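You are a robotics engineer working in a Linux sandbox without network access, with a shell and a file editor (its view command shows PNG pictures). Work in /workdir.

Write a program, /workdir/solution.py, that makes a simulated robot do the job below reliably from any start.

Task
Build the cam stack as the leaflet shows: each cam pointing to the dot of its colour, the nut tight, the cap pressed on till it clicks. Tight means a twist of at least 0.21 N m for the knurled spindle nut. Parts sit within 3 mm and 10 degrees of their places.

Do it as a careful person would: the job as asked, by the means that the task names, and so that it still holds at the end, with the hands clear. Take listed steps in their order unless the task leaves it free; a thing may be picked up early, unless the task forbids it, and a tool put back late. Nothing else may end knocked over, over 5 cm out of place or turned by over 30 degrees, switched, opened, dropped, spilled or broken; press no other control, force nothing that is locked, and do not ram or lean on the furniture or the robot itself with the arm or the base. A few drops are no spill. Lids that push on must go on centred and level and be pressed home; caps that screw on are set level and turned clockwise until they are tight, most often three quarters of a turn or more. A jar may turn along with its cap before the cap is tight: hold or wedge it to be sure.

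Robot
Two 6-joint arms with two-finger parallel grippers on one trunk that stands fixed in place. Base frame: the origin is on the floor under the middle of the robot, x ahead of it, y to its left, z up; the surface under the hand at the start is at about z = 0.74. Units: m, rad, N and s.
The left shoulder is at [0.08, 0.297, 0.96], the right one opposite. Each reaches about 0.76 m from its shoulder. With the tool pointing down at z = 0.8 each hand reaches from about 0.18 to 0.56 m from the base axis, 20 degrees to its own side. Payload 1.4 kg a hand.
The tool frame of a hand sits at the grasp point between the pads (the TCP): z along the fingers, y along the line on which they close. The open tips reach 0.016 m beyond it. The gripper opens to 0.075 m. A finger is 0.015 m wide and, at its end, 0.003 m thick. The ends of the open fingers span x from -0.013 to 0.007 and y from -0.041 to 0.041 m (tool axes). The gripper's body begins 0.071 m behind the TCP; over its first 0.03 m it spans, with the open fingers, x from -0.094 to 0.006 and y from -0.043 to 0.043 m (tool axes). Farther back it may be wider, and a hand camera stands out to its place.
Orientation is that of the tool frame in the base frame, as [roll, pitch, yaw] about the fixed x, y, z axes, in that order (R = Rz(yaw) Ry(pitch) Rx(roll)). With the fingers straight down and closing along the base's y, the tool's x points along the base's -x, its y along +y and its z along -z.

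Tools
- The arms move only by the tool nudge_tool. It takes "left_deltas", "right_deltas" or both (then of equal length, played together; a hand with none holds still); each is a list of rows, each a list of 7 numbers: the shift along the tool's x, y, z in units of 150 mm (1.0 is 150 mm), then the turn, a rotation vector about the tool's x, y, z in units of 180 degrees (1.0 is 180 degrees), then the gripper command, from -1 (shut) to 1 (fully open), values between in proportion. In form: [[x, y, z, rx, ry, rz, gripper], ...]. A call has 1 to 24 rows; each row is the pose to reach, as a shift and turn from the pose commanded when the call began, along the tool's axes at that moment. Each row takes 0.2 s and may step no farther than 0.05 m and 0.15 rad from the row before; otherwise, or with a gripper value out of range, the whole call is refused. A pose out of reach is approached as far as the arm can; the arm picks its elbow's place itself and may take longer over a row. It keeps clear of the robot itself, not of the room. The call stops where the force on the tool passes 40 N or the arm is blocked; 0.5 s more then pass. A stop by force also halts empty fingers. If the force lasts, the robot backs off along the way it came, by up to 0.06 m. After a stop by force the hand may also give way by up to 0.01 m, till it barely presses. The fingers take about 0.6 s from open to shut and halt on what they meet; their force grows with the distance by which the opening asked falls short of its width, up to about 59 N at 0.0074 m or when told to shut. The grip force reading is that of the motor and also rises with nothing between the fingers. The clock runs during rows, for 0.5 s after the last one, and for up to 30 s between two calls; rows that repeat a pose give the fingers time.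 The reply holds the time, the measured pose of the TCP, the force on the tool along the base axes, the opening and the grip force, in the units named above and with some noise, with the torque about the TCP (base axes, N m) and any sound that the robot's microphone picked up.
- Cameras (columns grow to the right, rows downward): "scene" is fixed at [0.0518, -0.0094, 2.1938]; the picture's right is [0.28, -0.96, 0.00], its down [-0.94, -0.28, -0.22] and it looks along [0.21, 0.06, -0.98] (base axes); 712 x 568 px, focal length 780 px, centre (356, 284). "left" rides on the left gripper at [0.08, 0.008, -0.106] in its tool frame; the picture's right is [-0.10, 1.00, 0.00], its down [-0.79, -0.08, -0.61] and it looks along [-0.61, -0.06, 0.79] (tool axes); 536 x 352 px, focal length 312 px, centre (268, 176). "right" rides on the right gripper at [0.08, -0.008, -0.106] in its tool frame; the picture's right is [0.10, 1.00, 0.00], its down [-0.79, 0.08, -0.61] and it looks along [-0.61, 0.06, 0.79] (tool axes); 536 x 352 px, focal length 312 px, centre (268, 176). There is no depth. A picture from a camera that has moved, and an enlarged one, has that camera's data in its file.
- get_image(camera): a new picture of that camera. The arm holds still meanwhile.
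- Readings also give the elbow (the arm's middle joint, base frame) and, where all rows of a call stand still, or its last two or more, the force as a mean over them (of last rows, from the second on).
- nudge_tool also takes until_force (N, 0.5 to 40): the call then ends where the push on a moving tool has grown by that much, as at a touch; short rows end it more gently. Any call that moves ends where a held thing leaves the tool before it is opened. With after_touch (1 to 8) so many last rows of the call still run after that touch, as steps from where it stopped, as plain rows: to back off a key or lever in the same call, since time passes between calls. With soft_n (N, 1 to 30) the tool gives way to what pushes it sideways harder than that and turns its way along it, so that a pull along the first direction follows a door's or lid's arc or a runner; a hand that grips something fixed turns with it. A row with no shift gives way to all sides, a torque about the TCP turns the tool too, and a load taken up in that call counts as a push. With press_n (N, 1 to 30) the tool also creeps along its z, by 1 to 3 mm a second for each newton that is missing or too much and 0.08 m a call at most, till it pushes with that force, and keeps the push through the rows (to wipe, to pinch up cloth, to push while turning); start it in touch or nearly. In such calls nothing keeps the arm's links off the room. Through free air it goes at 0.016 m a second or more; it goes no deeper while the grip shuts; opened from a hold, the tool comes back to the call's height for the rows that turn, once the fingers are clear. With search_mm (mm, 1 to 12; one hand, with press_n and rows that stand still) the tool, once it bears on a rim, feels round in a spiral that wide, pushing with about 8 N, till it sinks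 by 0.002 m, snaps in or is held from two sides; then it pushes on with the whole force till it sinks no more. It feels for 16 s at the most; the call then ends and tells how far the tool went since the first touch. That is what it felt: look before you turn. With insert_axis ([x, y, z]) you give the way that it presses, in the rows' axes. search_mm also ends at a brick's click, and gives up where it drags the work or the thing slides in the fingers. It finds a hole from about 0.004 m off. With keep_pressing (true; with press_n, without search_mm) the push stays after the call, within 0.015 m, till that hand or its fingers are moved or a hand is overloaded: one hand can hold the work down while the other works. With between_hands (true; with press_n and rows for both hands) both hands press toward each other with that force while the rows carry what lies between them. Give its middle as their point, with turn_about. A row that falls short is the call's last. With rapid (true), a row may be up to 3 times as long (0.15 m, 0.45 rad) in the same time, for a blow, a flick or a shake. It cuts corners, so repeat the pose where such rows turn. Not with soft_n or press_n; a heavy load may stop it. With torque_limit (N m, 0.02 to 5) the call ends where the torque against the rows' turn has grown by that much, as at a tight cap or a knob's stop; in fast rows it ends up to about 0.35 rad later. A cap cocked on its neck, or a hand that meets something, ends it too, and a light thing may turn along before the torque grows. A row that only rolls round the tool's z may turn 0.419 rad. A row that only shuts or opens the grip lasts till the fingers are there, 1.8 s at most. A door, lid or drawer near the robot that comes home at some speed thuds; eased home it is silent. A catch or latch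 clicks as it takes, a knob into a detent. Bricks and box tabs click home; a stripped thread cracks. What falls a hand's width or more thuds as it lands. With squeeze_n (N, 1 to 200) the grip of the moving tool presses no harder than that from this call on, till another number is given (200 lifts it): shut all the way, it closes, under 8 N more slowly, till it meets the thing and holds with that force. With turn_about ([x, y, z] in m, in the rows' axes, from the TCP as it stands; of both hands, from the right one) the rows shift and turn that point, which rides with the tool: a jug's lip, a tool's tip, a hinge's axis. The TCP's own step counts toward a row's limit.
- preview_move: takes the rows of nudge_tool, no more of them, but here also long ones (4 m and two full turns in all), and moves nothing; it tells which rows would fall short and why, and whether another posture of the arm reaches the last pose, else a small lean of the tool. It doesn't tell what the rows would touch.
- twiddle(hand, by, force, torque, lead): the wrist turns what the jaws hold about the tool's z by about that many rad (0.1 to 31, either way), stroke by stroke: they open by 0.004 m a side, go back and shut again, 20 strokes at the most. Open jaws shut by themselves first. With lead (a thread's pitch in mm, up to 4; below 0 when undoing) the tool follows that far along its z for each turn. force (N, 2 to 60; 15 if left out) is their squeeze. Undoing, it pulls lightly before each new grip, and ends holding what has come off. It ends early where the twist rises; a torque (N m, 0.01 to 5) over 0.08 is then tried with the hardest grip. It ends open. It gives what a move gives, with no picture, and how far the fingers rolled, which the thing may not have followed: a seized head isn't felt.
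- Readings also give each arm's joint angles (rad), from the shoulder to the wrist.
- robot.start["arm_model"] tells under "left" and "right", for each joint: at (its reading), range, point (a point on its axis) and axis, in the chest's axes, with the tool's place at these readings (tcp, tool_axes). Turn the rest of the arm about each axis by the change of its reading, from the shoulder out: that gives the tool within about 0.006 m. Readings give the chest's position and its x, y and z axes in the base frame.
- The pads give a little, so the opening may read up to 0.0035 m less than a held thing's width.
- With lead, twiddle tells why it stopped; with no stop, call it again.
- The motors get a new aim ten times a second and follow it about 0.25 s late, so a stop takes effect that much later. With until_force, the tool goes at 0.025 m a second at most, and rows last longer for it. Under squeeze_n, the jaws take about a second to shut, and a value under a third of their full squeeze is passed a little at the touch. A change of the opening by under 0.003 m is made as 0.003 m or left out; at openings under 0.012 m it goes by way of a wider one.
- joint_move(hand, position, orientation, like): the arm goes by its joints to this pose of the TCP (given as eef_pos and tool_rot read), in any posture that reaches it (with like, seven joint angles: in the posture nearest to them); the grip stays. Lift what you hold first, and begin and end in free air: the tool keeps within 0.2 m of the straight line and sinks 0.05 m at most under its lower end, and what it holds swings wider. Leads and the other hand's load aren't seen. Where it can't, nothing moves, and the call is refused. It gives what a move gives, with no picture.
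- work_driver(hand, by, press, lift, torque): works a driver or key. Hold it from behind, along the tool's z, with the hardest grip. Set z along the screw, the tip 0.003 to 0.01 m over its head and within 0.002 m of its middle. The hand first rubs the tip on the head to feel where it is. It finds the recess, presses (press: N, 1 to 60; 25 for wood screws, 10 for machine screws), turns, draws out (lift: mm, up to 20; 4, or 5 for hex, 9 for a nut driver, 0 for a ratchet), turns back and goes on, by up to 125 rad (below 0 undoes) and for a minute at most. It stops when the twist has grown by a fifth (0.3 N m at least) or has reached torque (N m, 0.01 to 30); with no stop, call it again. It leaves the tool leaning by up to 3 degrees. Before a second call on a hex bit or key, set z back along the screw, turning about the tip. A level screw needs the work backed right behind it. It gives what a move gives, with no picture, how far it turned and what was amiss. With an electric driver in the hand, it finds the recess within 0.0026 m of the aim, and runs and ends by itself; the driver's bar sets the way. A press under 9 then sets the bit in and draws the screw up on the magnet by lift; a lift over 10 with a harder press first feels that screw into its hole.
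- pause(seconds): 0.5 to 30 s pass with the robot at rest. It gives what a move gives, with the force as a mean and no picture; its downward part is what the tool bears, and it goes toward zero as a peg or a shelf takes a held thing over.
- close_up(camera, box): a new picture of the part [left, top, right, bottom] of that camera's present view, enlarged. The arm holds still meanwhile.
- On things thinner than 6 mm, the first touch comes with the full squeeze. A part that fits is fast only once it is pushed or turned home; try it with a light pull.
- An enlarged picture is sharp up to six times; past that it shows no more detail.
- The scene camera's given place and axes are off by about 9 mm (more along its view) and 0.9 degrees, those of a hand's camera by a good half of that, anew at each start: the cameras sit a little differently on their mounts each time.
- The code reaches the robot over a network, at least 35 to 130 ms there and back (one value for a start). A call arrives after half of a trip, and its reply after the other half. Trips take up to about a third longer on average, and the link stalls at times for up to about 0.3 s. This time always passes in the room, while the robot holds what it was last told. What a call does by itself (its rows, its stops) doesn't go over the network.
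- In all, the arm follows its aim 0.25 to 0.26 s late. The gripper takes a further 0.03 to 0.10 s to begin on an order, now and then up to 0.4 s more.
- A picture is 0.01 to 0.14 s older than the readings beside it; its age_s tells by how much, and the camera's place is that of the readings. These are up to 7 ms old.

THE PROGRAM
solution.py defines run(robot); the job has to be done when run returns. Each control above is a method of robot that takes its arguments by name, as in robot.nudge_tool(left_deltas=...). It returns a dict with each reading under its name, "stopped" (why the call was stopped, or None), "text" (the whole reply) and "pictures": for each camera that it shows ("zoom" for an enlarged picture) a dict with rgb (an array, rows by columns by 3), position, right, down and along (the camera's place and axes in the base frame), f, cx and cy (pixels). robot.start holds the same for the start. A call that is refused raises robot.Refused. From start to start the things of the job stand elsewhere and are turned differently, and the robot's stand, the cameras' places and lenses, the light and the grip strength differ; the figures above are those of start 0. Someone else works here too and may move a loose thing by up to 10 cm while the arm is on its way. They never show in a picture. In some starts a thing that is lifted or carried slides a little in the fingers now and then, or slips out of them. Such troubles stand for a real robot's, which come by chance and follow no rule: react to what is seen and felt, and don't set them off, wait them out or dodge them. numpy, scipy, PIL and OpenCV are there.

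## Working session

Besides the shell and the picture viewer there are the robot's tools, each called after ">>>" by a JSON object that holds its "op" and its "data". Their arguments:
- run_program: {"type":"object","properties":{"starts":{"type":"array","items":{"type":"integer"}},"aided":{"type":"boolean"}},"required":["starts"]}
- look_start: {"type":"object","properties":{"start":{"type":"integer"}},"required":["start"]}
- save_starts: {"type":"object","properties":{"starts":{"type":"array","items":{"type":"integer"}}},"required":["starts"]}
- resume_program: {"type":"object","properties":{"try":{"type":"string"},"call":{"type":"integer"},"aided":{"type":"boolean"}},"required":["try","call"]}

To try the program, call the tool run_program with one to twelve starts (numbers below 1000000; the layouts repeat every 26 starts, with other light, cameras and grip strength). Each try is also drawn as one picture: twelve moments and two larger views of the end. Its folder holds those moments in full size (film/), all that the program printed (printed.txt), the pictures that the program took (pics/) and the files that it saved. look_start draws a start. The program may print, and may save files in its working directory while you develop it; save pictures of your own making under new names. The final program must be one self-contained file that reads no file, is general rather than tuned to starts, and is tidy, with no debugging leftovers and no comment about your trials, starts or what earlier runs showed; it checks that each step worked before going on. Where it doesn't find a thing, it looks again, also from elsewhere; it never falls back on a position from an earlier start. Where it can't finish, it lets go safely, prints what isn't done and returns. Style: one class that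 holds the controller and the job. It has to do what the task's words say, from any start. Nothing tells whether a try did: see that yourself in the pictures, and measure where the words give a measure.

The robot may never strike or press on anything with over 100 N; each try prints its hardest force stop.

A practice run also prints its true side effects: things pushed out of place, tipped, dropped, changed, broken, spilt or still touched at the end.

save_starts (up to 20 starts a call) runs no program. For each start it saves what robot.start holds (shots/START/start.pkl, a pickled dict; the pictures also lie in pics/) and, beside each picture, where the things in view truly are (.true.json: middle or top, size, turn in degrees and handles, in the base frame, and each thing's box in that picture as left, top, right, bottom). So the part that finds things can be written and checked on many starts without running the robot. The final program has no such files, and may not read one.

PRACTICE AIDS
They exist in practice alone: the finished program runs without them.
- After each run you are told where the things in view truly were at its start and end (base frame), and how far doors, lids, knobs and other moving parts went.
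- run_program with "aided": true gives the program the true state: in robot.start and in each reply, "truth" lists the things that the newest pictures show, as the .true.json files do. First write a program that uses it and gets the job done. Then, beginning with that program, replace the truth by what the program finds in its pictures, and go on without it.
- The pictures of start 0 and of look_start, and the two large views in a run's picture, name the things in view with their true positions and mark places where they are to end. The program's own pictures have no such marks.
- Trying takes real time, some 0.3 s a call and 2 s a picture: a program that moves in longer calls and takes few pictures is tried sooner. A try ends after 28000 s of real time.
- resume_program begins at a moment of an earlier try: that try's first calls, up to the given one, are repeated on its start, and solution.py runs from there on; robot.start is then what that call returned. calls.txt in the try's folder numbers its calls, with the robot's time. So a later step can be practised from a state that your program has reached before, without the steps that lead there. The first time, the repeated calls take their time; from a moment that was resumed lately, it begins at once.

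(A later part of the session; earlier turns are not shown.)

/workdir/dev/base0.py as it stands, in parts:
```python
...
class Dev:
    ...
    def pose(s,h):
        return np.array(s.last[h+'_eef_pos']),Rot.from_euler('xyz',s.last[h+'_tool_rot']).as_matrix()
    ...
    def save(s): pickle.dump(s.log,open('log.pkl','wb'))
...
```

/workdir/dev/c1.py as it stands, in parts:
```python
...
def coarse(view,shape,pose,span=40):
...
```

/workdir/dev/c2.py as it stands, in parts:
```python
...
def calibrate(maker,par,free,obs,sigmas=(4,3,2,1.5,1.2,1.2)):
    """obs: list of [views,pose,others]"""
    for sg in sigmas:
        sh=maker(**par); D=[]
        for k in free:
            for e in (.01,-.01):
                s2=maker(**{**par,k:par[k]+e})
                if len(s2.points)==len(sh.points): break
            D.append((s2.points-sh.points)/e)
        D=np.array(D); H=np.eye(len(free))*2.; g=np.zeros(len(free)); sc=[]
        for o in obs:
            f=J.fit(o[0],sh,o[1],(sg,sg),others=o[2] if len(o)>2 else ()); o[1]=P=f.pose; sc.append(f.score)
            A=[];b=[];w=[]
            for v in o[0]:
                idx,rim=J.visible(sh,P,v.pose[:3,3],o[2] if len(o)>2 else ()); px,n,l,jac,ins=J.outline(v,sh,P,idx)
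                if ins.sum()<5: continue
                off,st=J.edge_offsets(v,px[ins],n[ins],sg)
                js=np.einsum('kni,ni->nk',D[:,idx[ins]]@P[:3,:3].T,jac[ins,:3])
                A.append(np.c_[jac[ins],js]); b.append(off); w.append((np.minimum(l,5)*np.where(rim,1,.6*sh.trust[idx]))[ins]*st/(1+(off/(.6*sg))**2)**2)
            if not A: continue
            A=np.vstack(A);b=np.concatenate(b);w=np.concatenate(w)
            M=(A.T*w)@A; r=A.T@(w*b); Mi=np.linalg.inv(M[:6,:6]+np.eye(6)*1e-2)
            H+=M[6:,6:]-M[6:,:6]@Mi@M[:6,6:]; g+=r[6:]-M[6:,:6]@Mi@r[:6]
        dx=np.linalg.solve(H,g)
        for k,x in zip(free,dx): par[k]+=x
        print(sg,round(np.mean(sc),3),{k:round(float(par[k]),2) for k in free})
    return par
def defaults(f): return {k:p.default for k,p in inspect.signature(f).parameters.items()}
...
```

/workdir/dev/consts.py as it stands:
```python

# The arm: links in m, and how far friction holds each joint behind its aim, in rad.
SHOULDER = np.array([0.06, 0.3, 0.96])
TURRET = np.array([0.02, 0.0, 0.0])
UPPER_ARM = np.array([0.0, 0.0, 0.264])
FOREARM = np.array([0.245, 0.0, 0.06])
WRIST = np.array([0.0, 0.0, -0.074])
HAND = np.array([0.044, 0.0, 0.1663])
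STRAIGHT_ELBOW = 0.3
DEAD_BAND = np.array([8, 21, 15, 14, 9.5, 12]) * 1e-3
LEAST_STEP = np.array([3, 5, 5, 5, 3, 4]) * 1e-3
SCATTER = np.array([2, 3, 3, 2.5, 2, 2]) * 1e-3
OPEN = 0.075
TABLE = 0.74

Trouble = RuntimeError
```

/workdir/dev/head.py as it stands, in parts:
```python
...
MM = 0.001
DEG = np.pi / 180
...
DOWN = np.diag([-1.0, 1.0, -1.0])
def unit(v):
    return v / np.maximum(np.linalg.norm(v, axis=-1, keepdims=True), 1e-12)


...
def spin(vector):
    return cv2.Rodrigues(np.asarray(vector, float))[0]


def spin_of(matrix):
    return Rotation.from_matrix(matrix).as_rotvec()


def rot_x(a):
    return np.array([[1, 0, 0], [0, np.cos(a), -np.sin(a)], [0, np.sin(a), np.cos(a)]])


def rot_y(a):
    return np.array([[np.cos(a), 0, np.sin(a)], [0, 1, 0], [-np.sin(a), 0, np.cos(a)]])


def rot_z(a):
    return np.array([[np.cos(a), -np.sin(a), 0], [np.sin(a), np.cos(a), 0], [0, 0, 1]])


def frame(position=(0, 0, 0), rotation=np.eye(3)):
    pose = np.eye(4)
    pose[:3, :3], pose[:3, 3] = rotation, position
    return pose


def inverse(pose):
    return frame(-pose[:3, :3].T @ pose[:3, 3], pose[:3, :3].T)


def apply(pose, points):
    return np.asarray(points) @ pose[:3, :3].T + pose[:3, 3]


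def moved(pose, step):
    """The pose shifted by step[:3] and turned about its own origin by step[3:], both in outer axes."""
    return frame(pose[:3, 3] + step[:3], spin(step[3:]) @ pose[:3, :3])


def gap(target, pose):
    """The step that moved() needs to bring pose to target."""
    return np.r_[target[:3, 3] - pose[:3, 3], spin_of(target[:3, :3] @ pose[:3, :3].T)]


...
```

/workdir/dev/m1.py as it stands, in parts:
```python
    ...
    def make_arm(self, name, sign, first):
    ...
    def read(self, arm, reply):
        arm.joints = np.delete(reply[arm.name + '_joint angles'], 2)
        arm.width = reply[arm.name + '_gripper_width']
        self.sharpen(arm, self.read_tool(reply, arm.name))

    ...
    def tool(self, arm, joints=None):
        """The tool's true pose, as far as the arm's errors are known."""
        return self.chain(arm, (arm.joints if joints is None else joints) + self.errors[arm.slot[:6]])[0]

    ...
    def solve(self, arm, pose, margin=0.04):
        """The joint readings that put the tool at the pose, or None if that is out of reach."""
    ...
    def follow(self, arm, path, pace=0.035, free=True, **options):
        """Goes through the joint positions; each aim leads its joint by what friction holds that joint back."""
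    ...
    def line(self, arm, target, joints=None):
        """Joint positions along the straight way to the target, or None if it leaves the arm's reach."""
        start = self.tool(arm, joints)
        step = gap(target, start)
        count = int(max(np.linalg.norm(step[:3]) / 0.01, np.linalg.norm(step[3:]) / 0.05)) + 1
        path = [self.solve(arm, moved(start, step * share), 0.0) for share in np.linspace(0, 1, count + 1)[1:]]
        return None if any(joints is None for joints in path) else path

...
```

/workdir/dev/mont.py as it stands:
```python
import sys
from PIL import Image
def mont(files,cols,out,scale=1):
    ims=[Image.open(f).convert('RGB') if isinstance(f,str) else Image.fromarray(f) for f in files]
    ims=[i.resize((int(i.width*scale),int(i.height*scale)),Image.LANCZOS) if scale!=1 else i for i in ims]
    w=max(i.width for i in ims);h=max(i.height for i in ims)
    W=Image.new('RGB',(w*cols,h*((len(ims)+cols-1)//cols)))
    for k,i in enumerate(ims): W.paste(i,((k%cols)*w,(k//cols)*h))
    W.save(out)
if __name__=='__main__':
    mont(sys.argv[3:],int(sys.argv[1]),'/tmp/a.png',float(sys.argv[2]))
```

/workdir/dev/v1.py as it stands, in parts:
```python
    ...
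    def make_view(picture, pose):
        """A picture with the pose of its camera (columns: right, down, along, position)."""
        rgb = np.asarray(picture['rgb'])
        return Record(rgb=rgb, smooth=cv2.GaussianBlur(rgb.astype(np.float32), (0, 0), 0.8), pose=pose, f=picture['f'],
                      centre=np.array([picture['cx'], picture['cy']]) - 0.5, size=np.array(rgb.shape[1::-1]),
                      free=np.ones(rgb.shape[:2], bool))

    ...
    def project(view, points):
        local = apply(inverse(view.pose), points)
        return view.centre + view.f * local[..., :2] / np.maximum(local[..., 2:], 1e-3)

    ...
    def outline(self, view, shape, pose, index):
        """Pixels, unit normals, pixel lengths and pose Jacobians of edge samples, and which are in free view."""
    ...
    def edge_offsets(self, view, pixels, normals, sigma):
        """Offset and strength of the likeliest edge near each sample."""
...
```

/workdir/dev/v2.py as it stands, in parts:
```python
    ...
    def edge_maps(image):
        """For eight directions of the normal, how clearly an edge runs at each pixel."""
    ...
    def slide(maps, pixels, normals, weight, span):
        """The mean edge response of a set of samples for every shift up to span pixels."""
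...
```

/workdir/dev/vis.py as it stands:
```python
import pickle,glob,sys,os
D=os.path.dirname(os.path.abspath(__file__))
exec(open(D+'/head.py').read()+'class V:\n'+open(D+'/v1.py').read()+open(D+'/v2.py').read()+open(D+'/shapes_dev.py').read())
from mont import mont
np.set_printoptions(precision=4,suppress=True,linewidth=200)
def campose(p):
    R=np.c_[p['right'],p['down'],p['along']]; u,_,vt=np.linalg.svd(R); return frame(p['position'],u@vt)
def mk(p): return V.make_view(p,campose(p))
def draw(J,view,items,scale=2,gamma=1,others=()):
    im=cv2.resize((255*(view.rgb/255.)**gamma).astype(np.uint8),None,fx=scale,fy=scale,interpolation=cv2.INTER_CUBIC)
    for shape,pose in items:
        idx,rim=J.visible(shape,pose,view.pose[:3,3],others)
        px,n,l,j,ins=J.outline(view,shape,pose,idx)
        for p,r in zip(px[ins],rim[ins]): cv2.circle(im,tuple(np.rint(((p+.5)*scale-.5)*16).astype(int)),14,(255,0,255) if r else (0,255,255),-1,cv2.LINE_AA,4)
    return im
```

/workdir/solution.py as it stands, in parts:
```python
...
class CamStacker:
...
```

>>> {"op": "run_program", "data": {"starts": [6,9], "aided": true}}

```text
start 6: the program ran to its end; ended at 143 s after 90 calls; force stops 0; side effects: none; picture: runs/010_start6/film.png
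truly, at the start (base frame, m): spindle stand middle [0.522, -0.103, 0.826], turned 68.0 degrees; red cam middle [0.553, 0.272, 0.762], turned 72.0 degrees; brass spacer ring middle [0.457, -0.216, 0.762], turned -137.0 degrees; white cam middle [0.486, 0.198, 0.762], turned 138.0 degrees; brass spacer ring middle [0.374, -0.286, 0.744], turned -106.0 degrees; green cam middle [0.414, 0.179, 0.762], turned -120.0 degrees; brass spacer ring middle [0.402, -0.469, 0.744], turned 73.0 degrees; yellow cam middle [0.561, 0.182, 0.762], turned 21.0 degrees; brass spacer ring middle [0.627, -0.244, 0.744], turned 94.0 degrees; blue cam middle [0.551, 0.356, 0.762], turned 47.0 degrees; brass spacer ring middle [0.427, -0.421, 0.762], turned -36.0 degrees; orange cam middle [0.373, 0.313, 0.744], turned 59.0 degrees; bronze bearing sleeve middle [0.452, -0.367, 0.765], turned 9.0 degrees; knurled spindle nut middle [0.55, -0.351, 0.765], turned -90.0 degrees; black spindle cap middle [0.518, -0.434, 0.769], turned -146.0 degrees; black parts board middle [0.51, -0.32, 0.749], turned -90.0 degrees
truly, at the end (base frame, m): spindle stand middle [0.522, -0.103, 0.826], turned 68.0 degrees; red cam middle [0.553, 0.272, 0.762], turned 72.0 degrees; brass spacer ring middle [0.457, -0.216, 0.762], turned -137.0 degrees; white cam middle [0.486, 0.198, 0.762], turned 138.0 degrees; brass spacer ring middle [0.374, -0.286, 0.744], turned -106.0 degrees; green cam middle [0.414, 0.179, 0.762], turned -120.0 degrees; brass spacer ring middle [0.402, -0.469, 0.744], turned 73.0 degrees; yellow cam middle [0.561, 0.182, 0.762], turned 21.0 degrees; brass spacer ring middle [0.627, -0.244, 0.744], turned 94.0 degrees; blue cam middle [0.551, 0.356, 0.762], turned 47.0 degrees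; brass spacer ring middle [0.427, -0.421, 0.762], turned -36.0 degrees; bronze bearing sleeve middle [0.452, -0.367, 0.765], turned 9.0 degrees; knurled spindle nut middle [0.55, -0.351, 0.765], turned -90.0 degrees; black spindle cap middle [0.518, -0.434, 0.769], turned -146.0 degrees; black parts board middle [0.505, 0.263, 0.749], turned -87.0 degrees
travel [0.9 0.6 1.4 3.  4.4 4.3] trim [0.4 0.3 0.8 3.8 6.  6. ] [1.4 1. ] 
glide [0.9 0.6 1.5 2.4 4.5 2.7] subset [ 0.7  0.6  2.7 15.1 25.7  4.8]
no
no
no

start 9: the program ran to its end; ended at 142 s after 92 calls; force stops 0; side effects: none; picture: runs/010_start9/film.png
truly, at the start (base frame, m): spindle stand middle [0.431, -0.058, 0.826], turned -92.0 degrees; red cam middle [0.46, 0.212, 0.762], turned -52.0 degrees; brass spacer ring middle [0.385, -0.258, 0.762], turned -170.0 degrees; white cam middle [0.283, 0.05, 0.744], turned -79.0 degrees; brass spacer ring middle [0.321, -0.359, 0.762], turned -50.0 degrees; green cam middle [0.27, 0.299, 0.744], turned 166.0 degrees; brass spacer ring middle [0.241, -0.345, 0.752], turned 107.0 degrees; yellow cam middle [0.462, 0.116, 0.762], turned 19.0 degrees; brass spacer ring middle [0.557, -0.267, 0.744], turned -100.0 degrees; blue cam middle [0.461, 0.32, 0.762], turned 140.0 degrees; orange cam middle [0.346, 0.171, 0.762], turned 143.0 degrees; bronze bearing sleeve middle [0.275, -0.416, 0.765], turned 114.0 degrees; knurled spindle nut middle [0.396, -0.355, 0.765], turned -85.0 degrees; black spindle cap middle [0.362, -0.433, 0.769], turned 14.0 degrees; black parts board middle [0.354, -0.328, 0.749], turned -85.0 degrees; black parts board middle [0.41, 0.2, 0.749], turned -90.0 degrees
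truly, at the end (base frame, m): spindle stand middle [0.431, -0.058, 0.826], turned -92.0 degrees; red cam middle [0.46, 0.212, 0.762], turned -52.0 degrees; brass spacer ring middle [0.385, -0.258, 0.762], turned -170.0 degrees; white cam middle [0.283, 0.05, 0.744], turned -79.0 degrees; brass spacer ring middle [0.321, -0.359, 0.762], turned -50.0 degrees; green cam middle [0.27, 0.299, 0.744], turned 166.0 degrees; brass spacer ring middle [0.241, -0.345, 0.752], turned 107.0 degrees; yellow cam middle [0.462, 0.116, 0.762], turned 19.0 degrees; brass spacer ring middle [0.557, -0.267, 0.744], turned -100.0 degrees; blue cam middle [0.461, 0.32, 0.762], turned 140.0 degrees; brass spacer ring middle [0.293, -0.511, 0.744], turned -1.0 degrees; orange cam middle [0.346, 0.171, 0.762], turned 143.0 degrees; bronze bearing sleeve middle [0.275, -0.416, 0.765], turned 114.0 degrees; knurled spindle nut middle [0.396, -0.355, 0.765], turned -85.0 degrees; black spindle cap middle [0.362, -0.433, 0.769], turned 14.0 degrees; black parts board middle [0.41, 0.2, 0.749], turned -90.0 degrees
travel [1.  0.8 1.7 4.3 5.3 3.8] trim [0.4 0.4 1.1 6.4 5.9 5.3] [1.5 1. ] 
glide [0.9 0.9 2.  3.2 5.7 3.7] subset [ 0.7  0.8  1.4 19.8 27.7  5.8]
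no
no
no
```

```bash
cd /workdir
python3 - <<'E'
import sys,glob; sys.path.insert(0,'dev')
from mont import mont
from PIL import Image; import numpy as np
fs=sorted(glob.glob('runs/010_start9/g?a.png'))+sorted(glob.glob('runs/010_start9/g?z.png'))
mont([(255*(np.array(Image.open(f).convert('RGB'))/255.)**.6).astype(np.uint8) for f in fs],3,'/tmp/a.png',.9)
E
```

```text
(no output)
```

View /tmp/a.png

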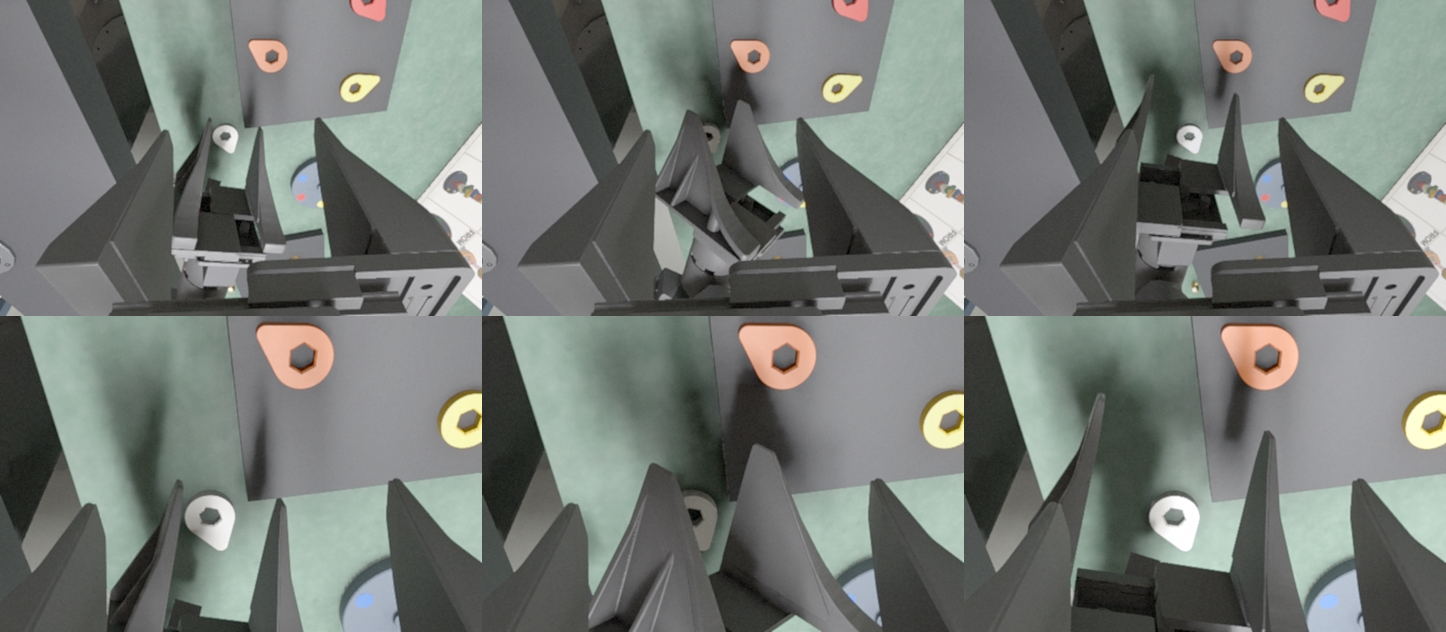

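```bash
cd /workdir/dev; cat > t1.py <<'E'
    def __init__(self, robot):
        self.robot = robot
        self.errors = np.zeros(27)
        self.arms = [self.make_arm('left', 1, 0), self.make_arm('right', -1, 12)]

def ori(az,tilt,roll=0): return rot_z(az)@rot_y(-tilt)@DOWN@rot_z(roll)
def run(robot):
    import pickle
    from PIL import Image
    J=CamStacker(robot); L,R=J.arms; out=[]
    J.follow(R,[J.solve(R,frame([.3,-.4,.98],ori(0,.1)))])
    J.follow(L,[J.solve(L,frame([.30,.16,1.03],ori(-1.0,0.)))]); k=0
    J.follow(R,[J.solve(R,frame([.36,-.05,.96],ori(.9,1.0)))])
    for tilt,roll,w,x in ((1.3,0,.05,0),(1.3,1.57,.05,0),(1.3,-1.57,.05,0),(1.3,-1.57,.05,.03)):
        T=frame(np.array([.33,.16,.86])+x*np.array([.3,1,0]),ori(1.1,tilt,roll)); q=J.solve(R,T)
        if q is None: print('no'); continue
        R.opening=w; J.follow(R,[q])
        for box in (None,[134,10,402,186]):
            p=robot.get_image(camera='left')['pictures']['left'] if box is None else robot.close_up(camera='left',box=box)['pictures']['zoom']
            Image.fromarray(p['rgb']).save(f'g{k}{"a" if box is None else "z"}.png'); out.append((p,J.tool(R),R.width))
        k+=1
    pickle.dump(out,open('out.pkl','wb'))
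E
(cat head.py consts.py; echo 'class CamStacker:'; cat m1.py t1.py) > ../solution.py; cd ..; python3 - <<'E'
from solution import *
import pickle
J=CamStacker(Record(start=pickle.load(open('shots/6/start.pkl','rb')))); L,R=J.arms
print(J.solve(L,frame([.30,.16,1.03],ori(-1.0,0.))),J.solve(R,frame([.36,-.05,.96],ori(.9,1.0))))
for roll in (0,1.57,-1.57): print(J.solve(R,frame([.33,.16,.86],ori(1.1,1.3,roll))))
C=frame([.30,.16,1.03],ori(-1.0,0.))@L.mount
for p in ([0,0,0],[-.09,0,-.07],[0.08,0,-.1]):
    l=apply(inverse(C)@frame([.33,.16,.86],ori(1.1,1.3,1.57)),p); print(l[:2]/l[2]*312+[268,176])
E
```

```text
None [ 0.60940462 -0.14473643  2.33401357 -0.02804196  1.32729665 -0.16019886]
[ 1.01692242  0.61566736  2.17034863 -0.9435315   1.49075285 -0.02227074]
[ 0.89864835  0.75318759  2.18565229 -1.09194044  1.37687752  1.51545294]
[ 1.13230564  0.74156497  2.22054915 -1.12038691  1.6019243  -1.56135549]
[297.70691008  69.07517426]
[291.2254212  181.51668938]
[144.84919141  70.21363355]
```

```bash
cd /workdir/dev; sed -i 's/frame(\[.30,.16,1.03\],ori(-1.0,0.))/frame([.32,.14,1.01],ori(-1.0,0.1))/; s/np.array(\[.33,.16,.86\])/np.array([.35,.15,.86])/' t1.py; (cat head.py consts.py; echo 'class CamStacker:'; cat m1.py t1.py) > ../solution.py; cd ..; python3 - <<'E'
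from solution import *
import pickle
J=CamStacker(Record(start=pickle.load(open('shots/6/start.pkl','rb')))); L,R=J.arms
print(J.solve(L,frame([.32,.14,1.01],ori(-1.0,0.1))))
E
```

```text
[ 0.58736355  0.20374621  1.46796727  1.37822345  1.53074984 -0.41079967]
```

>>> {"op": "run_program", "data": {"starts": [6], "aided": true}}

```text
start 6: the program ran to its end; ended at 24 s after 16 calls; force stops 0; side effects: none; picture: runs/011_start6/film.png
truly, at the start (base frame, m): spindle stand middle [0.522, -0.103, 0.826], turned 68.0 degrees; red cam middle [0.553, 0.272, 0.762], turned 72.0 degrees; brass spacer ring middle [0.457, -0.216, 0.762], turned -137.0 degrees; white cam middle [0.486, 0.198, 0.762], turned 138.0 degrees; brass spacer ring middle [0.374, -0.286, 0.744], turned -106.0 degrees; green cam middle [0.414, 0.179, 0.762], turned -120.0 degrees; brass spacer ring middle [0.402, -0.469, 0.744], turned 73.0 degrees; yellow cam middle [0.561, 0.182, 0.762], turned 21.0 degrees; brass spacer ring middle [0.627, -0.244, 0.744], turned 94.0 degrees; blue cam middle [0.551, 0.356, 0.762], turned 47.0 degrees; brass spacer ring middle [0.427, -0.421, 0.762], turned -36.0 degrees; orange cam middle [0.373, 0.313, 0.744], turned 59.0 degrees; bronze bearing sleeve middle [0.452, -0.367, 0.765], turned 9.0 degrees; knurled spindle nut middle [0.55, -0.351, 0.765], turned -90.0 degrees; black spindle cap middle [0.518, -0.434, 0.769], turned -146.0 degrees; black parts board middle [0.51, -0.32, 0.749], turned -90.0 degrees
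truly, at the end (base frame, m): spindle stand middle [0.522, -0.103, 0.826], turned 68.0 degrees; red cam middle [0.553, 0.272, 0.762], turned 72.0 degrees; brass spacer ring middle [0.457, -0.216, 0.762], turned -137.0 degrees; white cam middle [0.486, 0.198, 0.762], turned 138.0 degrees; brass spacer ring middle [0.374, -0.286, 0.744], turned -106.0 degrees; green cam middle [0.414, 0.179, 0.762], turned -120.0 degrees; brass spacer ring middle [0.402, -0.469, 0.744], turned 73.0 degrees; yellow cam middle [0.561, 0.182, 0.762], turned 21.0 degrees; brass spacer ring middle [0.627, -0.244, 0.744], turned 94.0 degrees; blue cam middle [0.551, 0.356, 0.762], turned 47.0 degrees; brass spacer ring middle [0.427, -0.421, 0.762], turned -36.0 degrees; orange cam middle [0.373, 0.313, 0.744], turned 59.0 degrees; bronze bearing sleeve middle [0.452, -0.367, 0.765], turned 9.0 degrees; knurled spindle nut middle [0.55, -0.351, 0.765], turned -90.0 degrees; black spindle cap middle [0.518, -0.434, 0.769], turned -146.0 degrees; black parts board middle [0.505, 0.263, 0.749], turned -87.0 degrees
```

```bash
cd /workdir; python3 - <<'E'
import sys,glob; sys.path.insert(0,'dev')
from mont import mont
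from PIL import Image; import numpy as np
fs=sorted(glob.glob('runs/011_start6/g[123]a.png'))+sorted(glob.glob('runs/011_start6/g[123]z.png'))
mont([(255*(np.array(Image.open(f).convert('RGB'))/255.)**.6).astype(np.uint8) for f in fs],3,'/tmp/a.png',.9)
E
```

```text
(no output)
```

View /tmp/a.png

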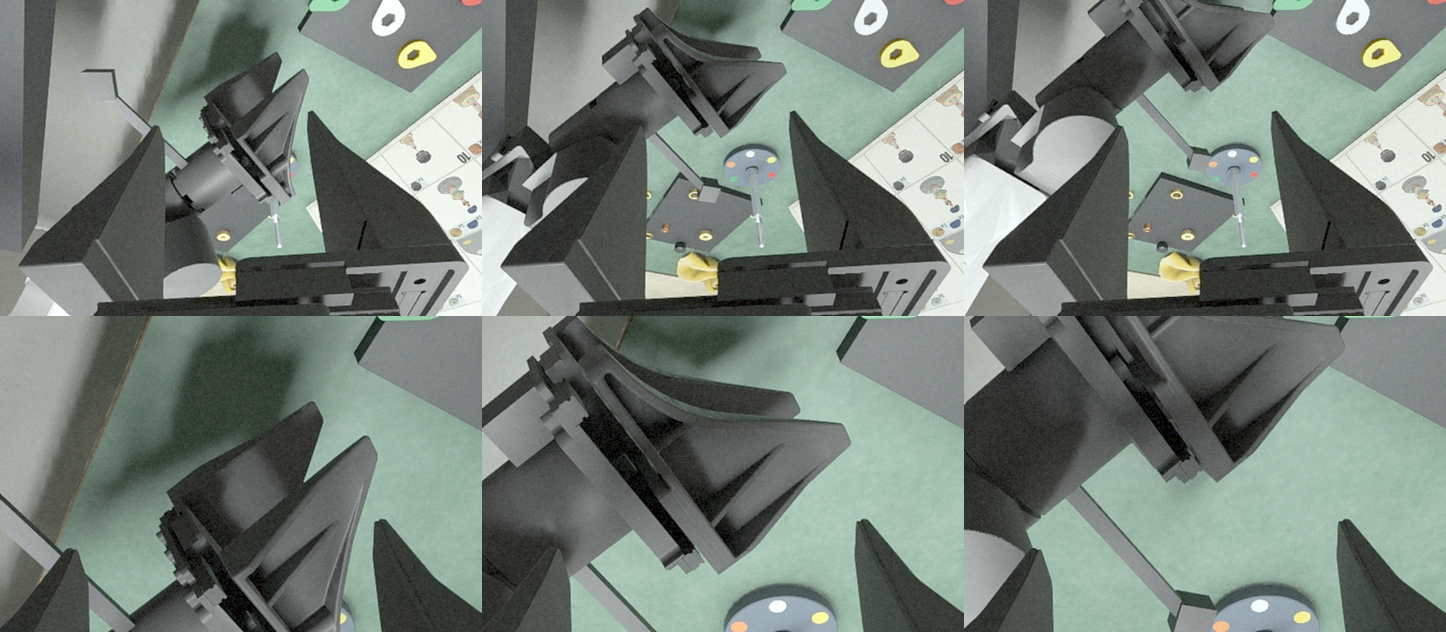

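```bash
cd /workdir/dev; cat > f1.py <<'E'
from vis import *
o=pickle.load(open('../runs/011_start6/out.pkl','rb')); ims=[]
for k,y in ((3,-.027),(5,.027),(5,-.025)):
    p,T,w=o[k]; v=mk(p); s=5
    X,Z=np.meshgrid(np.arange(-110*s,40*s)/s,np.arange(-110*s,40*s)/s)
    sg=np.sign(apply(inverse(T),v.pose[:3,3])[1]); yy=abs(y)*sg*(1 if abs(y)>.026 else -1)
    px=J_=V.project(v,apply(T,np.stack([X*MM,np.full(X.shape,yy),Z*MM],-1))).astype(np.float32)
    im=cv2.remap((255*(v.rgb/255.)**.5).astype(np.uint8),px,None,cv2.INTER_CUBIC)
    for g in range(-110,40,10):
        a=(g+110)*s; cv2.line(im,(a,0),(a,750),(255,255,0) if g==0 else (90,160,255),1); cv2.line(im,(0,a),(750,a),(255,255,0) if g==0 else (90,160,255),1)
    ims.append(im)
mont(ims[:2],2,'/tmp/a.png')
E
python3 f1.py
```

```text
(no output)
```

View /tmp/a.png

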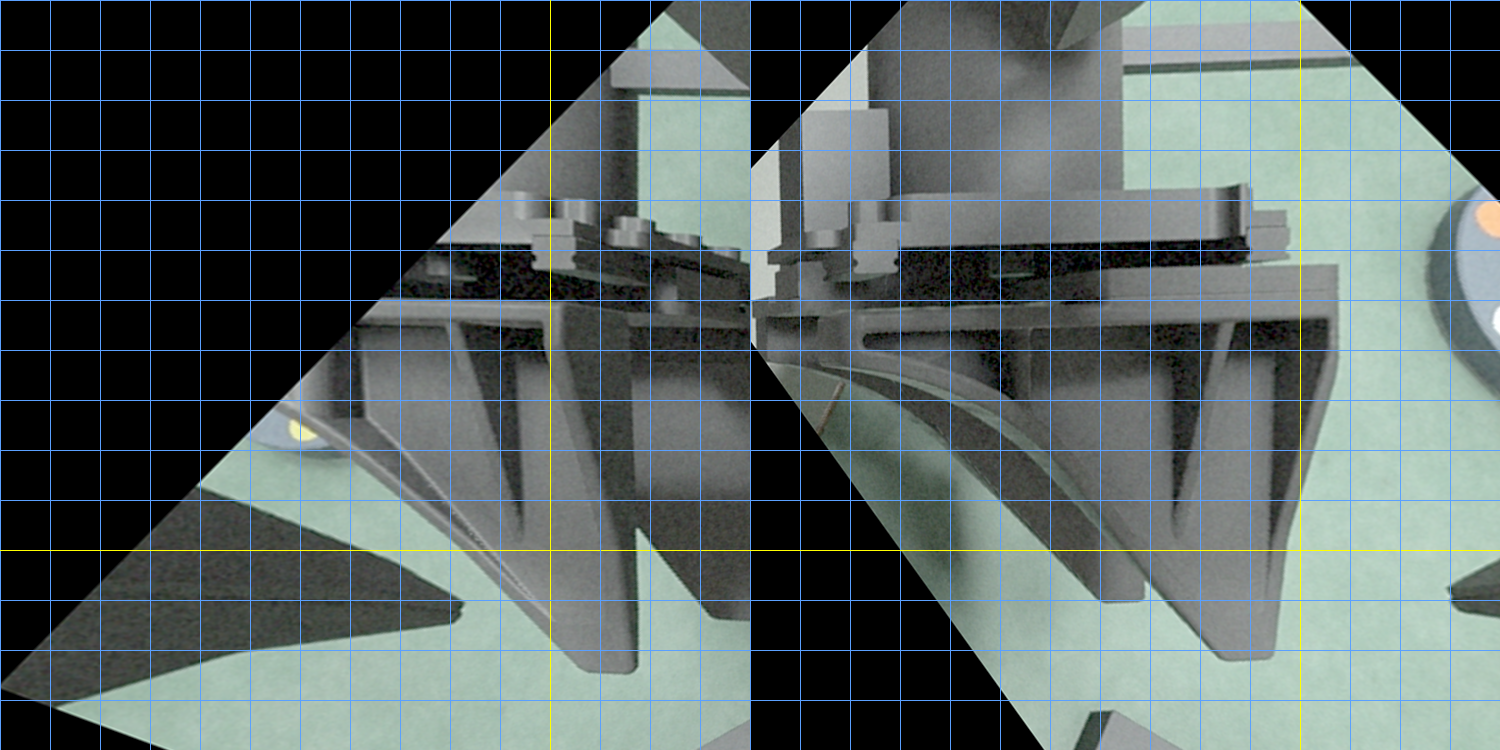

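```bash
cd /workdir/dev; cat > f2.py <<'E'
from k2 import *
out=[]
for s in (5,9,13):
    L=pickle.load(open(f'../runs/009_start{s}/log.pkl','rb'))
    for h in ('left','right'):
        v,r,o=run(s,h,0,False); lens=frame(v[6:9],spin(v[9:12]))@inverse(o[0]['tool'])@o[0]['cam']
        out.append((s,h,lens,[(x[4],x[6][h+'_gripper_width']) for x in L if x[0]=='pic' and x[1]==h and x[3] and 'f' in x[3][4:]]))
pickle.dump(out,open('fingers.pkl','wb'))
E
python3 f2.py; cat > f3.py <<'E'
from vis import *
F=pickle.load(open('fingers.pkl','rb')); ims=[]; s=8
for st,h,lens,pics in [F[0],F[3],F[5]]:
    p,w=pics[3]; v=V.make_view(p,lens); print(st,h,[x[1] for x in pics])
    for kind in ('front+','front-','in+','in-'):
        sg=1 if kind[-1]=='+' else -1
        A,Z=np.meshgrid(np.arange(-30*s,15*s)/s,np.arange(-20*s,25*s)/s)
        P=np.stack([np.full(A.shape,6.5),sg*(w*500-A),Z],-1) if kind[0]=='f' else np.stack([A,np.full(A.shape,sg*w*500),Z],-1)
        im=cv2.remap((255*(v.rgb/255.)**.5).astype(np.uint8),V.project(v,P*MM).astype(np.float32),None,cv2.INTER_CUBIC)
        for g in range(-30,30,5):
            c=(255,255,0) if g==0 else (90,160,255); cv2.line(im,((g+30)*s,0),((g+30)*s,750),c,1); cv2.line(im,(0,(g+20)*s),(750,(g+20)*s),c,1)
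        ims.append(im)
mont(ims,4,'/tmp/a.png')
E
python3 f3.py
```

```text
5 left [0.075, 0.075, 0.05, 0.05, 0.036, 0.036, 0.0239, 0.0239, 0.0, 0.0]
9 right [0.075, 0.075, 0.05, 0.05, 0.036, 0.036, 0.024, 0.024, 0.0, 0.0]
13 right [0.075, 0.075, 0.0499, 0.0499, 0.036, 0.036, 0.024, 0.024, 0.0, 0.0]
```

View /tmp/a.png

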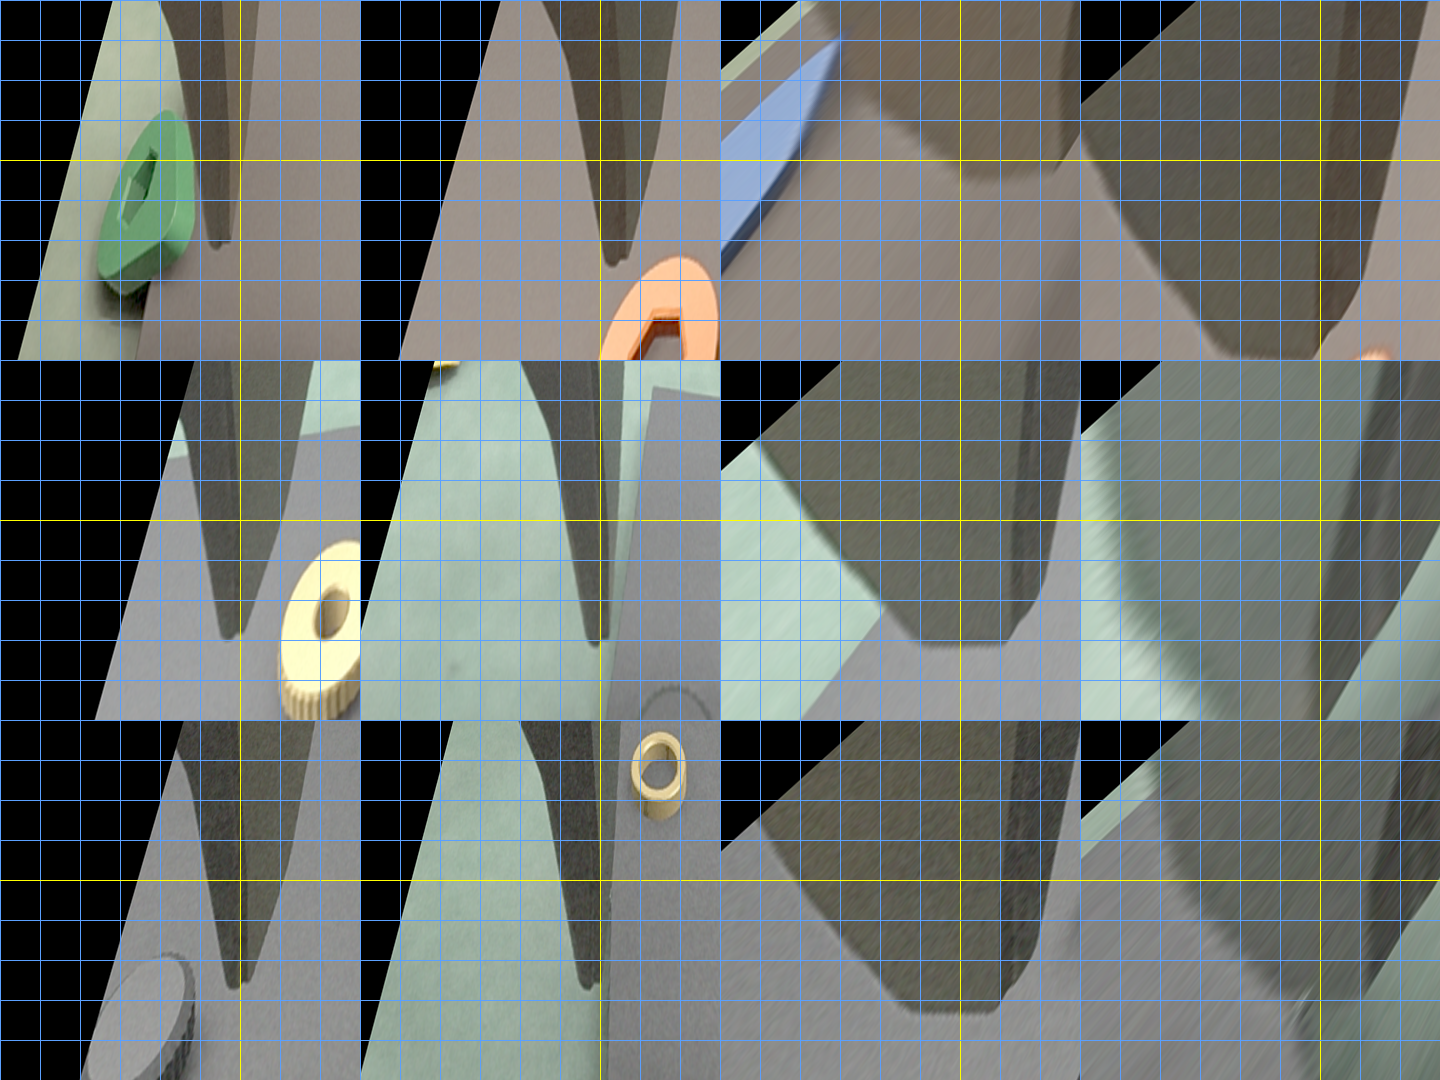

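```bash
cd /workdir/dev; cat > f4.py <<'E'
from vis import *
J=V(); F=pickle.load(open('fingers.pkl','rb'))
def curve(p):
    return np.array([[6.5,p[0],-38],[6.5,p[1],-25],[6.5,p[2],-12],[6.5,p[3],0],[6.3,p[4],14],[5,p[5],16],[5,0,16],[-5,0,16],[p[6],0,8],[p[7],0,0],[p[8],0,-12],[p[9],0,-25]])
def shape(p,w):
    rows=[]
    for sg in (1,-1):
        c=(curve(p)+[0,w*500,0])*[1,sg,1]
        for a,b,n in zip(c,c[1:],(13,13,12,14,2,3,5,6,6,8,8)):
            for s in (np.arange(n)+.5)/n: rows.append(np.r_[a+s*(b-a),unit(b-a),1,0,0,-1,0,0,np.linalg.norm(b-a)/n,1])
    return J.shape(np.array(rows),[])
p=np.array([19,13,7.5,5.5,3.4,3,-12.5,-19,-30,-44.]); D=[np.eye(4) for f in F]
for k,(st,h,lens,pics) in enumerate(F):
    v=V.make_view(pics[0][0],lens); sh=shape(p,.075); idx=np.arange(len(sh.points)); px,n,l,j,ins=J.outline(v,sh,np.eye(4),idx)
    s=J.slide(J.edge_maps(v.rgb),px,n,l,25); b,a=np.unravel_index(s.argmax(),s.shape)
    D[k]=frame(lens[:3,:3]@[a-25,b-25,0]*.13/312)
for sg in (8,6,5,4,3,3,2,2,1.5,1.5):
    N=len(p)+6*len(F); H=np.zeros((N,N)); g=np.zeros(N); H[:10,:10]=np.eye(10)*.1; res=[]
    for k,(st,h,lens,pics) in enumerate(F):
        sl=np.r_[0:10,10+6*k:16+6*k]
        for pic,w in pics[:4]:
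            v=V.make_view(pic,lens); sh=shape(p,w); idx=np.arange(len(sh.points)); px,n,l,j,ins=J.outline(v,sh,D[k],idx)
            Dp=np.array([(shape(p+.01*e,w).points-sh.points)/.01 for e in np.eye(10)])
            off,stn=J.edge_offsets(v,px[ins],n[ins],sg); A=np.c_[np.einsum('kni,ni->nk',Dp[:,ins],j[ins,:3]),j[ins]]
            wt=np.minimum(l[ins],5)*stn/(1+(off/(.6*sg))**2)**2/10; H[np.ix_(sl,sl)]+=(A.T*wt)@A; g[sl]+=A.T@(wt*off); res.append(np.mean(stn*np.exp(-.5*off**2)))
        i=np.arange(13+6*k,16+6*k); w=1/np.array([.003,.003,.01])**2; H[i,i]+=w; g[i]-=w*spin_of(D[k][:3,:3])
    x=np.linalg.solve(H,g); p+=x[:10]
    for k in range(len(F)): D[k]=moved(D[k],x[10+6*k:16+6*k])
    print(sg,np.mean(res).round(2),p.round(1))
for k in range(6): print((gap(D[k],np.eye(4))*1e3).round(1))
mont([draw(J,V.make_view(F[k][3][i][0],F[k][2]),[(shape(p,F[k][3][i][1]),D[k])],1.2,.5) for k,i in ((0,0),(0,1),(3,0),(5,3))],2,'/tmp/a.png')
E
python3 f4.py | tail -9
```

```text
2 0.87 [ 18.   12.7   7.3   5.1   2.7  -5.4 -12.3 -19.  -25.9 -34. ]
1.5 0.87 [ 18.1  12.7   7.3   5.1   2.8  -5.7 -12.3 -19.  -25.9 -33.9]
1.5 0.88 [ 18.1  12.8   7.3   5.1   2.8  -6.  -12.2 -19.  -25.9 -33.9]
[-2.5  1.9  1.3 -4.3  1.1 21. ]
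[-3.4  0.   1.2 -0.6  0.8  6.6]
[-0.2 -0.3  0.4 -2.9 -1.1  4.1]
[-1.2  0.7  2.3 -1.7  0.9  8.1]
[ 0.3 -1.1  1.6 -2.2  0.2 -1.6]
[-1.1 -0.1  0.5 -1.2 -0.5  1. ]
```

View /tmp/a.png

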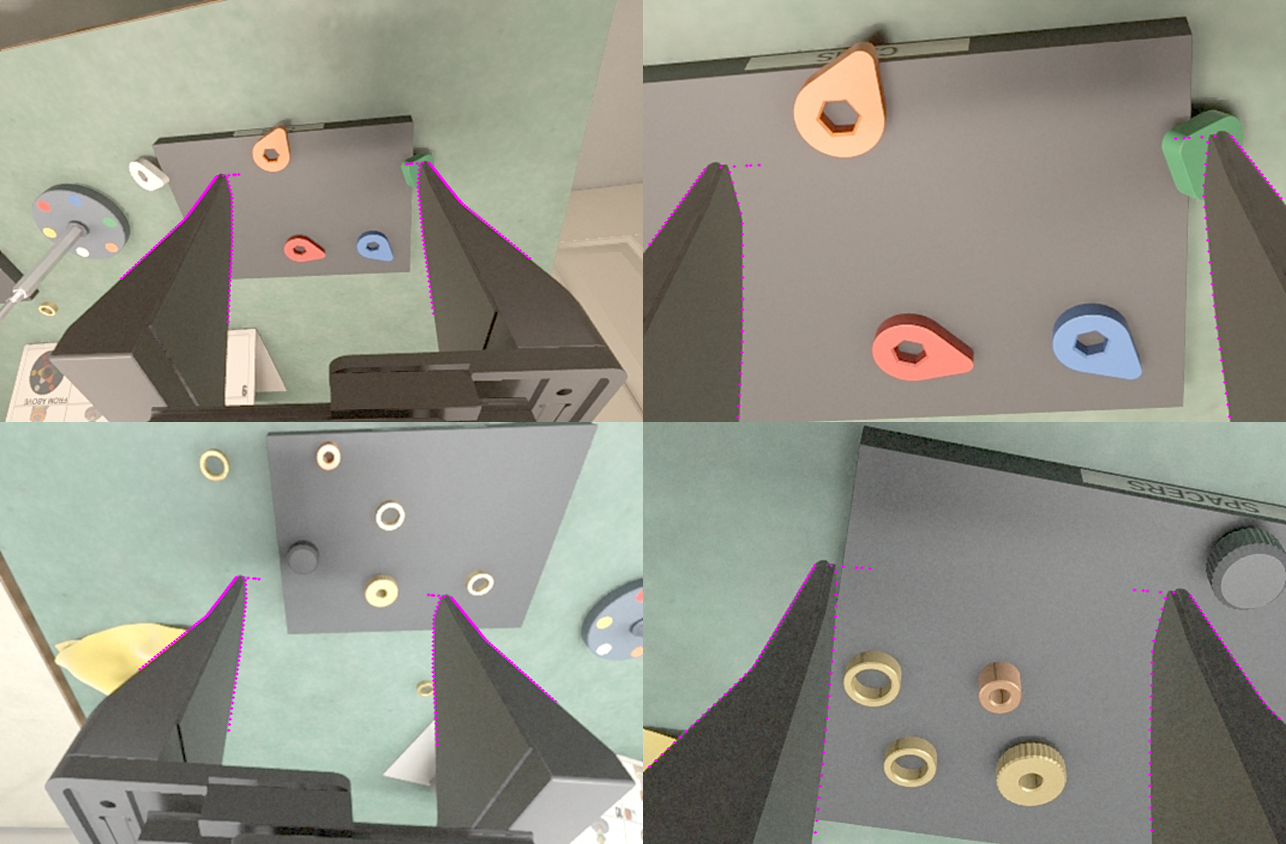

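```bash
cd /workdir/dev; python3 - <<'E'
s=open('f4.py').read()
s=s.replace("[6.3,p[4],14],[5,p[5],16],[5,0,16],[-5,0,16],[p[6],0,8],[p[7],0,0],[p[8],0,-12],[p[9],0,-25]])","[6.3,p[4],p[5]-2],[5,p[4]-.6,p[5]],[5,p[10],p[5]],[-5,p[10],p[5]],[p[6],p[10],8],[p[7],p[10],0],[p[8],p[10],-12],[p[9],p[10],-25]])")
s=s.replace("3.4,3,-12.5,-19,-30,-44.]","3.4,16,-12.5,-19,-30,-44.,0]").replace("H[:10,:10]=np.eye(10)*.1","H[:11,:11]=np.eye(11)*.1").replace("np.r_[0:10,10+6*k:16+6*k]","np.r_[0:11,11+6*k:17+6*k]").replace("np.eye(10)","np.eye(11)")
s=s.replace("i=np.arange(13+6*k,16+6*k); w=1/np.array([.003,.003,.01])**2; H[i,i]+=w; g[i]-=w*spin_of(D[k][:3,:3])","i=np.arange(11+6*k,17+6*k); w=1/np.array([.001,.001,.001,.003,.003,.01])**2; H[i,i]+=w; g[i]-=w*gap(D[k],np.eye(4))")
s=s.replace("p+=x[:10]","p+=x[:11]").replace("x[10+6*k:16+6*k]","x[11+6*k:17+6*k]").replace("pics[:4]","pics[:6]")
open('f4.py','w').write(s)
E
python3 f4.py | tail -7
cat > c4.py <<'E'
from c2 import *
def hyps(t,kind):
    c=np.array(t['centre']); out=[]
    if kind=='cam' and t['tilt']==0: return [frame(c-rot_z(t['yaw']*DEG)@[.0065,0,0],rot_z(t['yaw']*DEG))]
    if t['tilt'] in (0,180): return [frame(c,rot_x(t['tilt']*DEG))]
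    if kind=='cam': return []
    return [frame(c,rot_z(a*DEG)@rot_x(t['tilt']*DEG)) for a in range(0,360,15)]
O={k:[] for k in ('cam','ring','nut','cap')}; M=dict(cam=J.cam_shape,ring=J.tube_shape,nut=J.nut_shape,cap=J.cap_shape)
for s in (22,44):
    L=pickle.load(open(f'../runs/007_start{s}/log.pkl','rb')); L=[x for x in L if x[0]!='nudge']
    for a,z,t in zip(L[::3],L[1::3],L[2::3]):
        t=t[1]; kind=[k for k in O if t['name'].endswith(k)][0]; t2=[x for x in z[5] if x['name']==t['name']]
        if t2: t=min(t2,key=lambda x:np.linalg.norm(np.subtract(x['centre'],t['centre'])))
        va,vz=mk(a[4]),mk(z[4]); sh=M[kind](); best=None
        for P in hyps(t,kind):
            sc,P=coarse(va,sh,P,45); f=J.fit([va],sh,P,(3,2)); f=J.fit([vz],sh,f.pose,(6,4,3,2,1.5))
            if best is None or f.score>best.score: best=f
        if best: O[kind].append([[vz],best.pose]); print(s,t['name'],t['tilt'],round(best.score,2),end='; ')
pickle.dump(O,open('partobs.pkl','wb'))
E
time python3 c4.py
```

```text
1.5 0.91 [ 18.5  13.1   7.6   5.3   2.7  17.3 -14.  -20.2 -26.8 -34.6   0.3]
[-2.7  1.9  1.1 -4.   0.6 21.8]
[-3.6  0.   1.  -1.2  1.   6.2]
[-0.4 -0.4  0.2 -2.6 -1.9  4.2]
[-1.3  0.8  2.  -2.8  1.5  7.6]
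[ 0.1 -1.2  1.3 -2.5 -0.  -1.9]
[-1.3 -0.1  0.3 -2.4 -0.8 -1.2]
22 red cam 0 0.76; 22 white cam 0 0.74; 22 yellow cam 0 0.77; 22 blue cam 0 0.76; 22 orange cam 0 0.77; 22 brass spacer ring 90 0.82; 22 brass spacer ring 0 0.66; 22 brass spacer ring 90 0.63; 22 knurled spindle nut 0 0.68; 22 black spindle cap 90 0.53; 44 red cam 0 0.0; 44 white cam 0 0.8; 44 green cam 0 0.75; 44 yellow cam 0 0.79; 44 blue cam 0 0.78; 44 orange cam 0 0.78; 44 brass spacer ring 0 0.64; 44 brass spacer ring 46 0.22; 44 knurled spindle nut 0 0.68; 44 black spindle cap 180 0.37; 
real	0m9.949s
user	0m9.997s
sys	0m0.124s
```

```bash
cd /workdir/dev
cat > c5.py <<'E'
from c2 import *
import io,contextlib
O=pickle.load(open('partobs.pkl','rb')); M=dict(cam=J.cam_shape,ring=J.tube_shape,nut=J.nut_shape,cap=J.cap_shape); ims=[]
fixed=dict(cam=['base'],ring=['outer'],nut=['outer','top','boss','foot'],cap=['outer','top'])
for k in O:
    obs=[o for o in O[k] if J.fit(o[0],M[k](),o[1],(2,)).score>.3]; par=defaults(M[k])
    with contextlib.redirect_stdout(io.StringIO()) as b: calibrate(M[k],par,[p for p in par if p not in fixed[k]],obs,(6,5,4,3,3,2,2,1.5,1.5))
    print(k,b.getvalue().splitlines()[-1]); sh=M[k](**par)
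    ims+=[draw(J,o[0][0],[(sh,o[1])],1.6,.7)[60:520,180:700] for o in obs[:2 if k!='nut' else 1]]
mont(ims,3,'/tmp/a.png',.9)
E
python3 c5.py
```

```text
cam 1.5 0.85 {'nose': 5.03, 'tip': 30.95, 'half': 4.4, 'flats': 14.31, 'bevel': 1.02}
ring 1.5 0.806 {'inner': 8.18, 'half': 4.51, 'ease': 0.51, 'bevel': 0.82}
nut 1.5 0.809 {'inner': 5.13, 'low': -2.34, 'ease': 0.83, 'bevel': 0.83}Traceback (most recent call last):
  File "/workdir/dev/c5.py", line 7, in <module>
    with contextlib.redirect_stdout(io.StringIO()) as b: calibrate(M[k],par,[p for p in par if p not in fixed[k]],obs,(6,5,4,3,3,2,2,1.5,1.5))
                                                         ~~~~~~~~~^^^^^^^^^^^^^^^^^^^^^^^^^^^^^^^^^^^^^^^^^^^^^^^^^^^^^^^^^^^^^^^^^^^^^^^^^^^^
  File "/workdir/dev/c2.py", line 11, in calibrate
    D.append((s2.points-sh.points)/e)
              ~~~~~~~~~^~~~~~~~~~
ValueError: operands could not be broadcast together with shapes (3168,3) (3096,3) 
```

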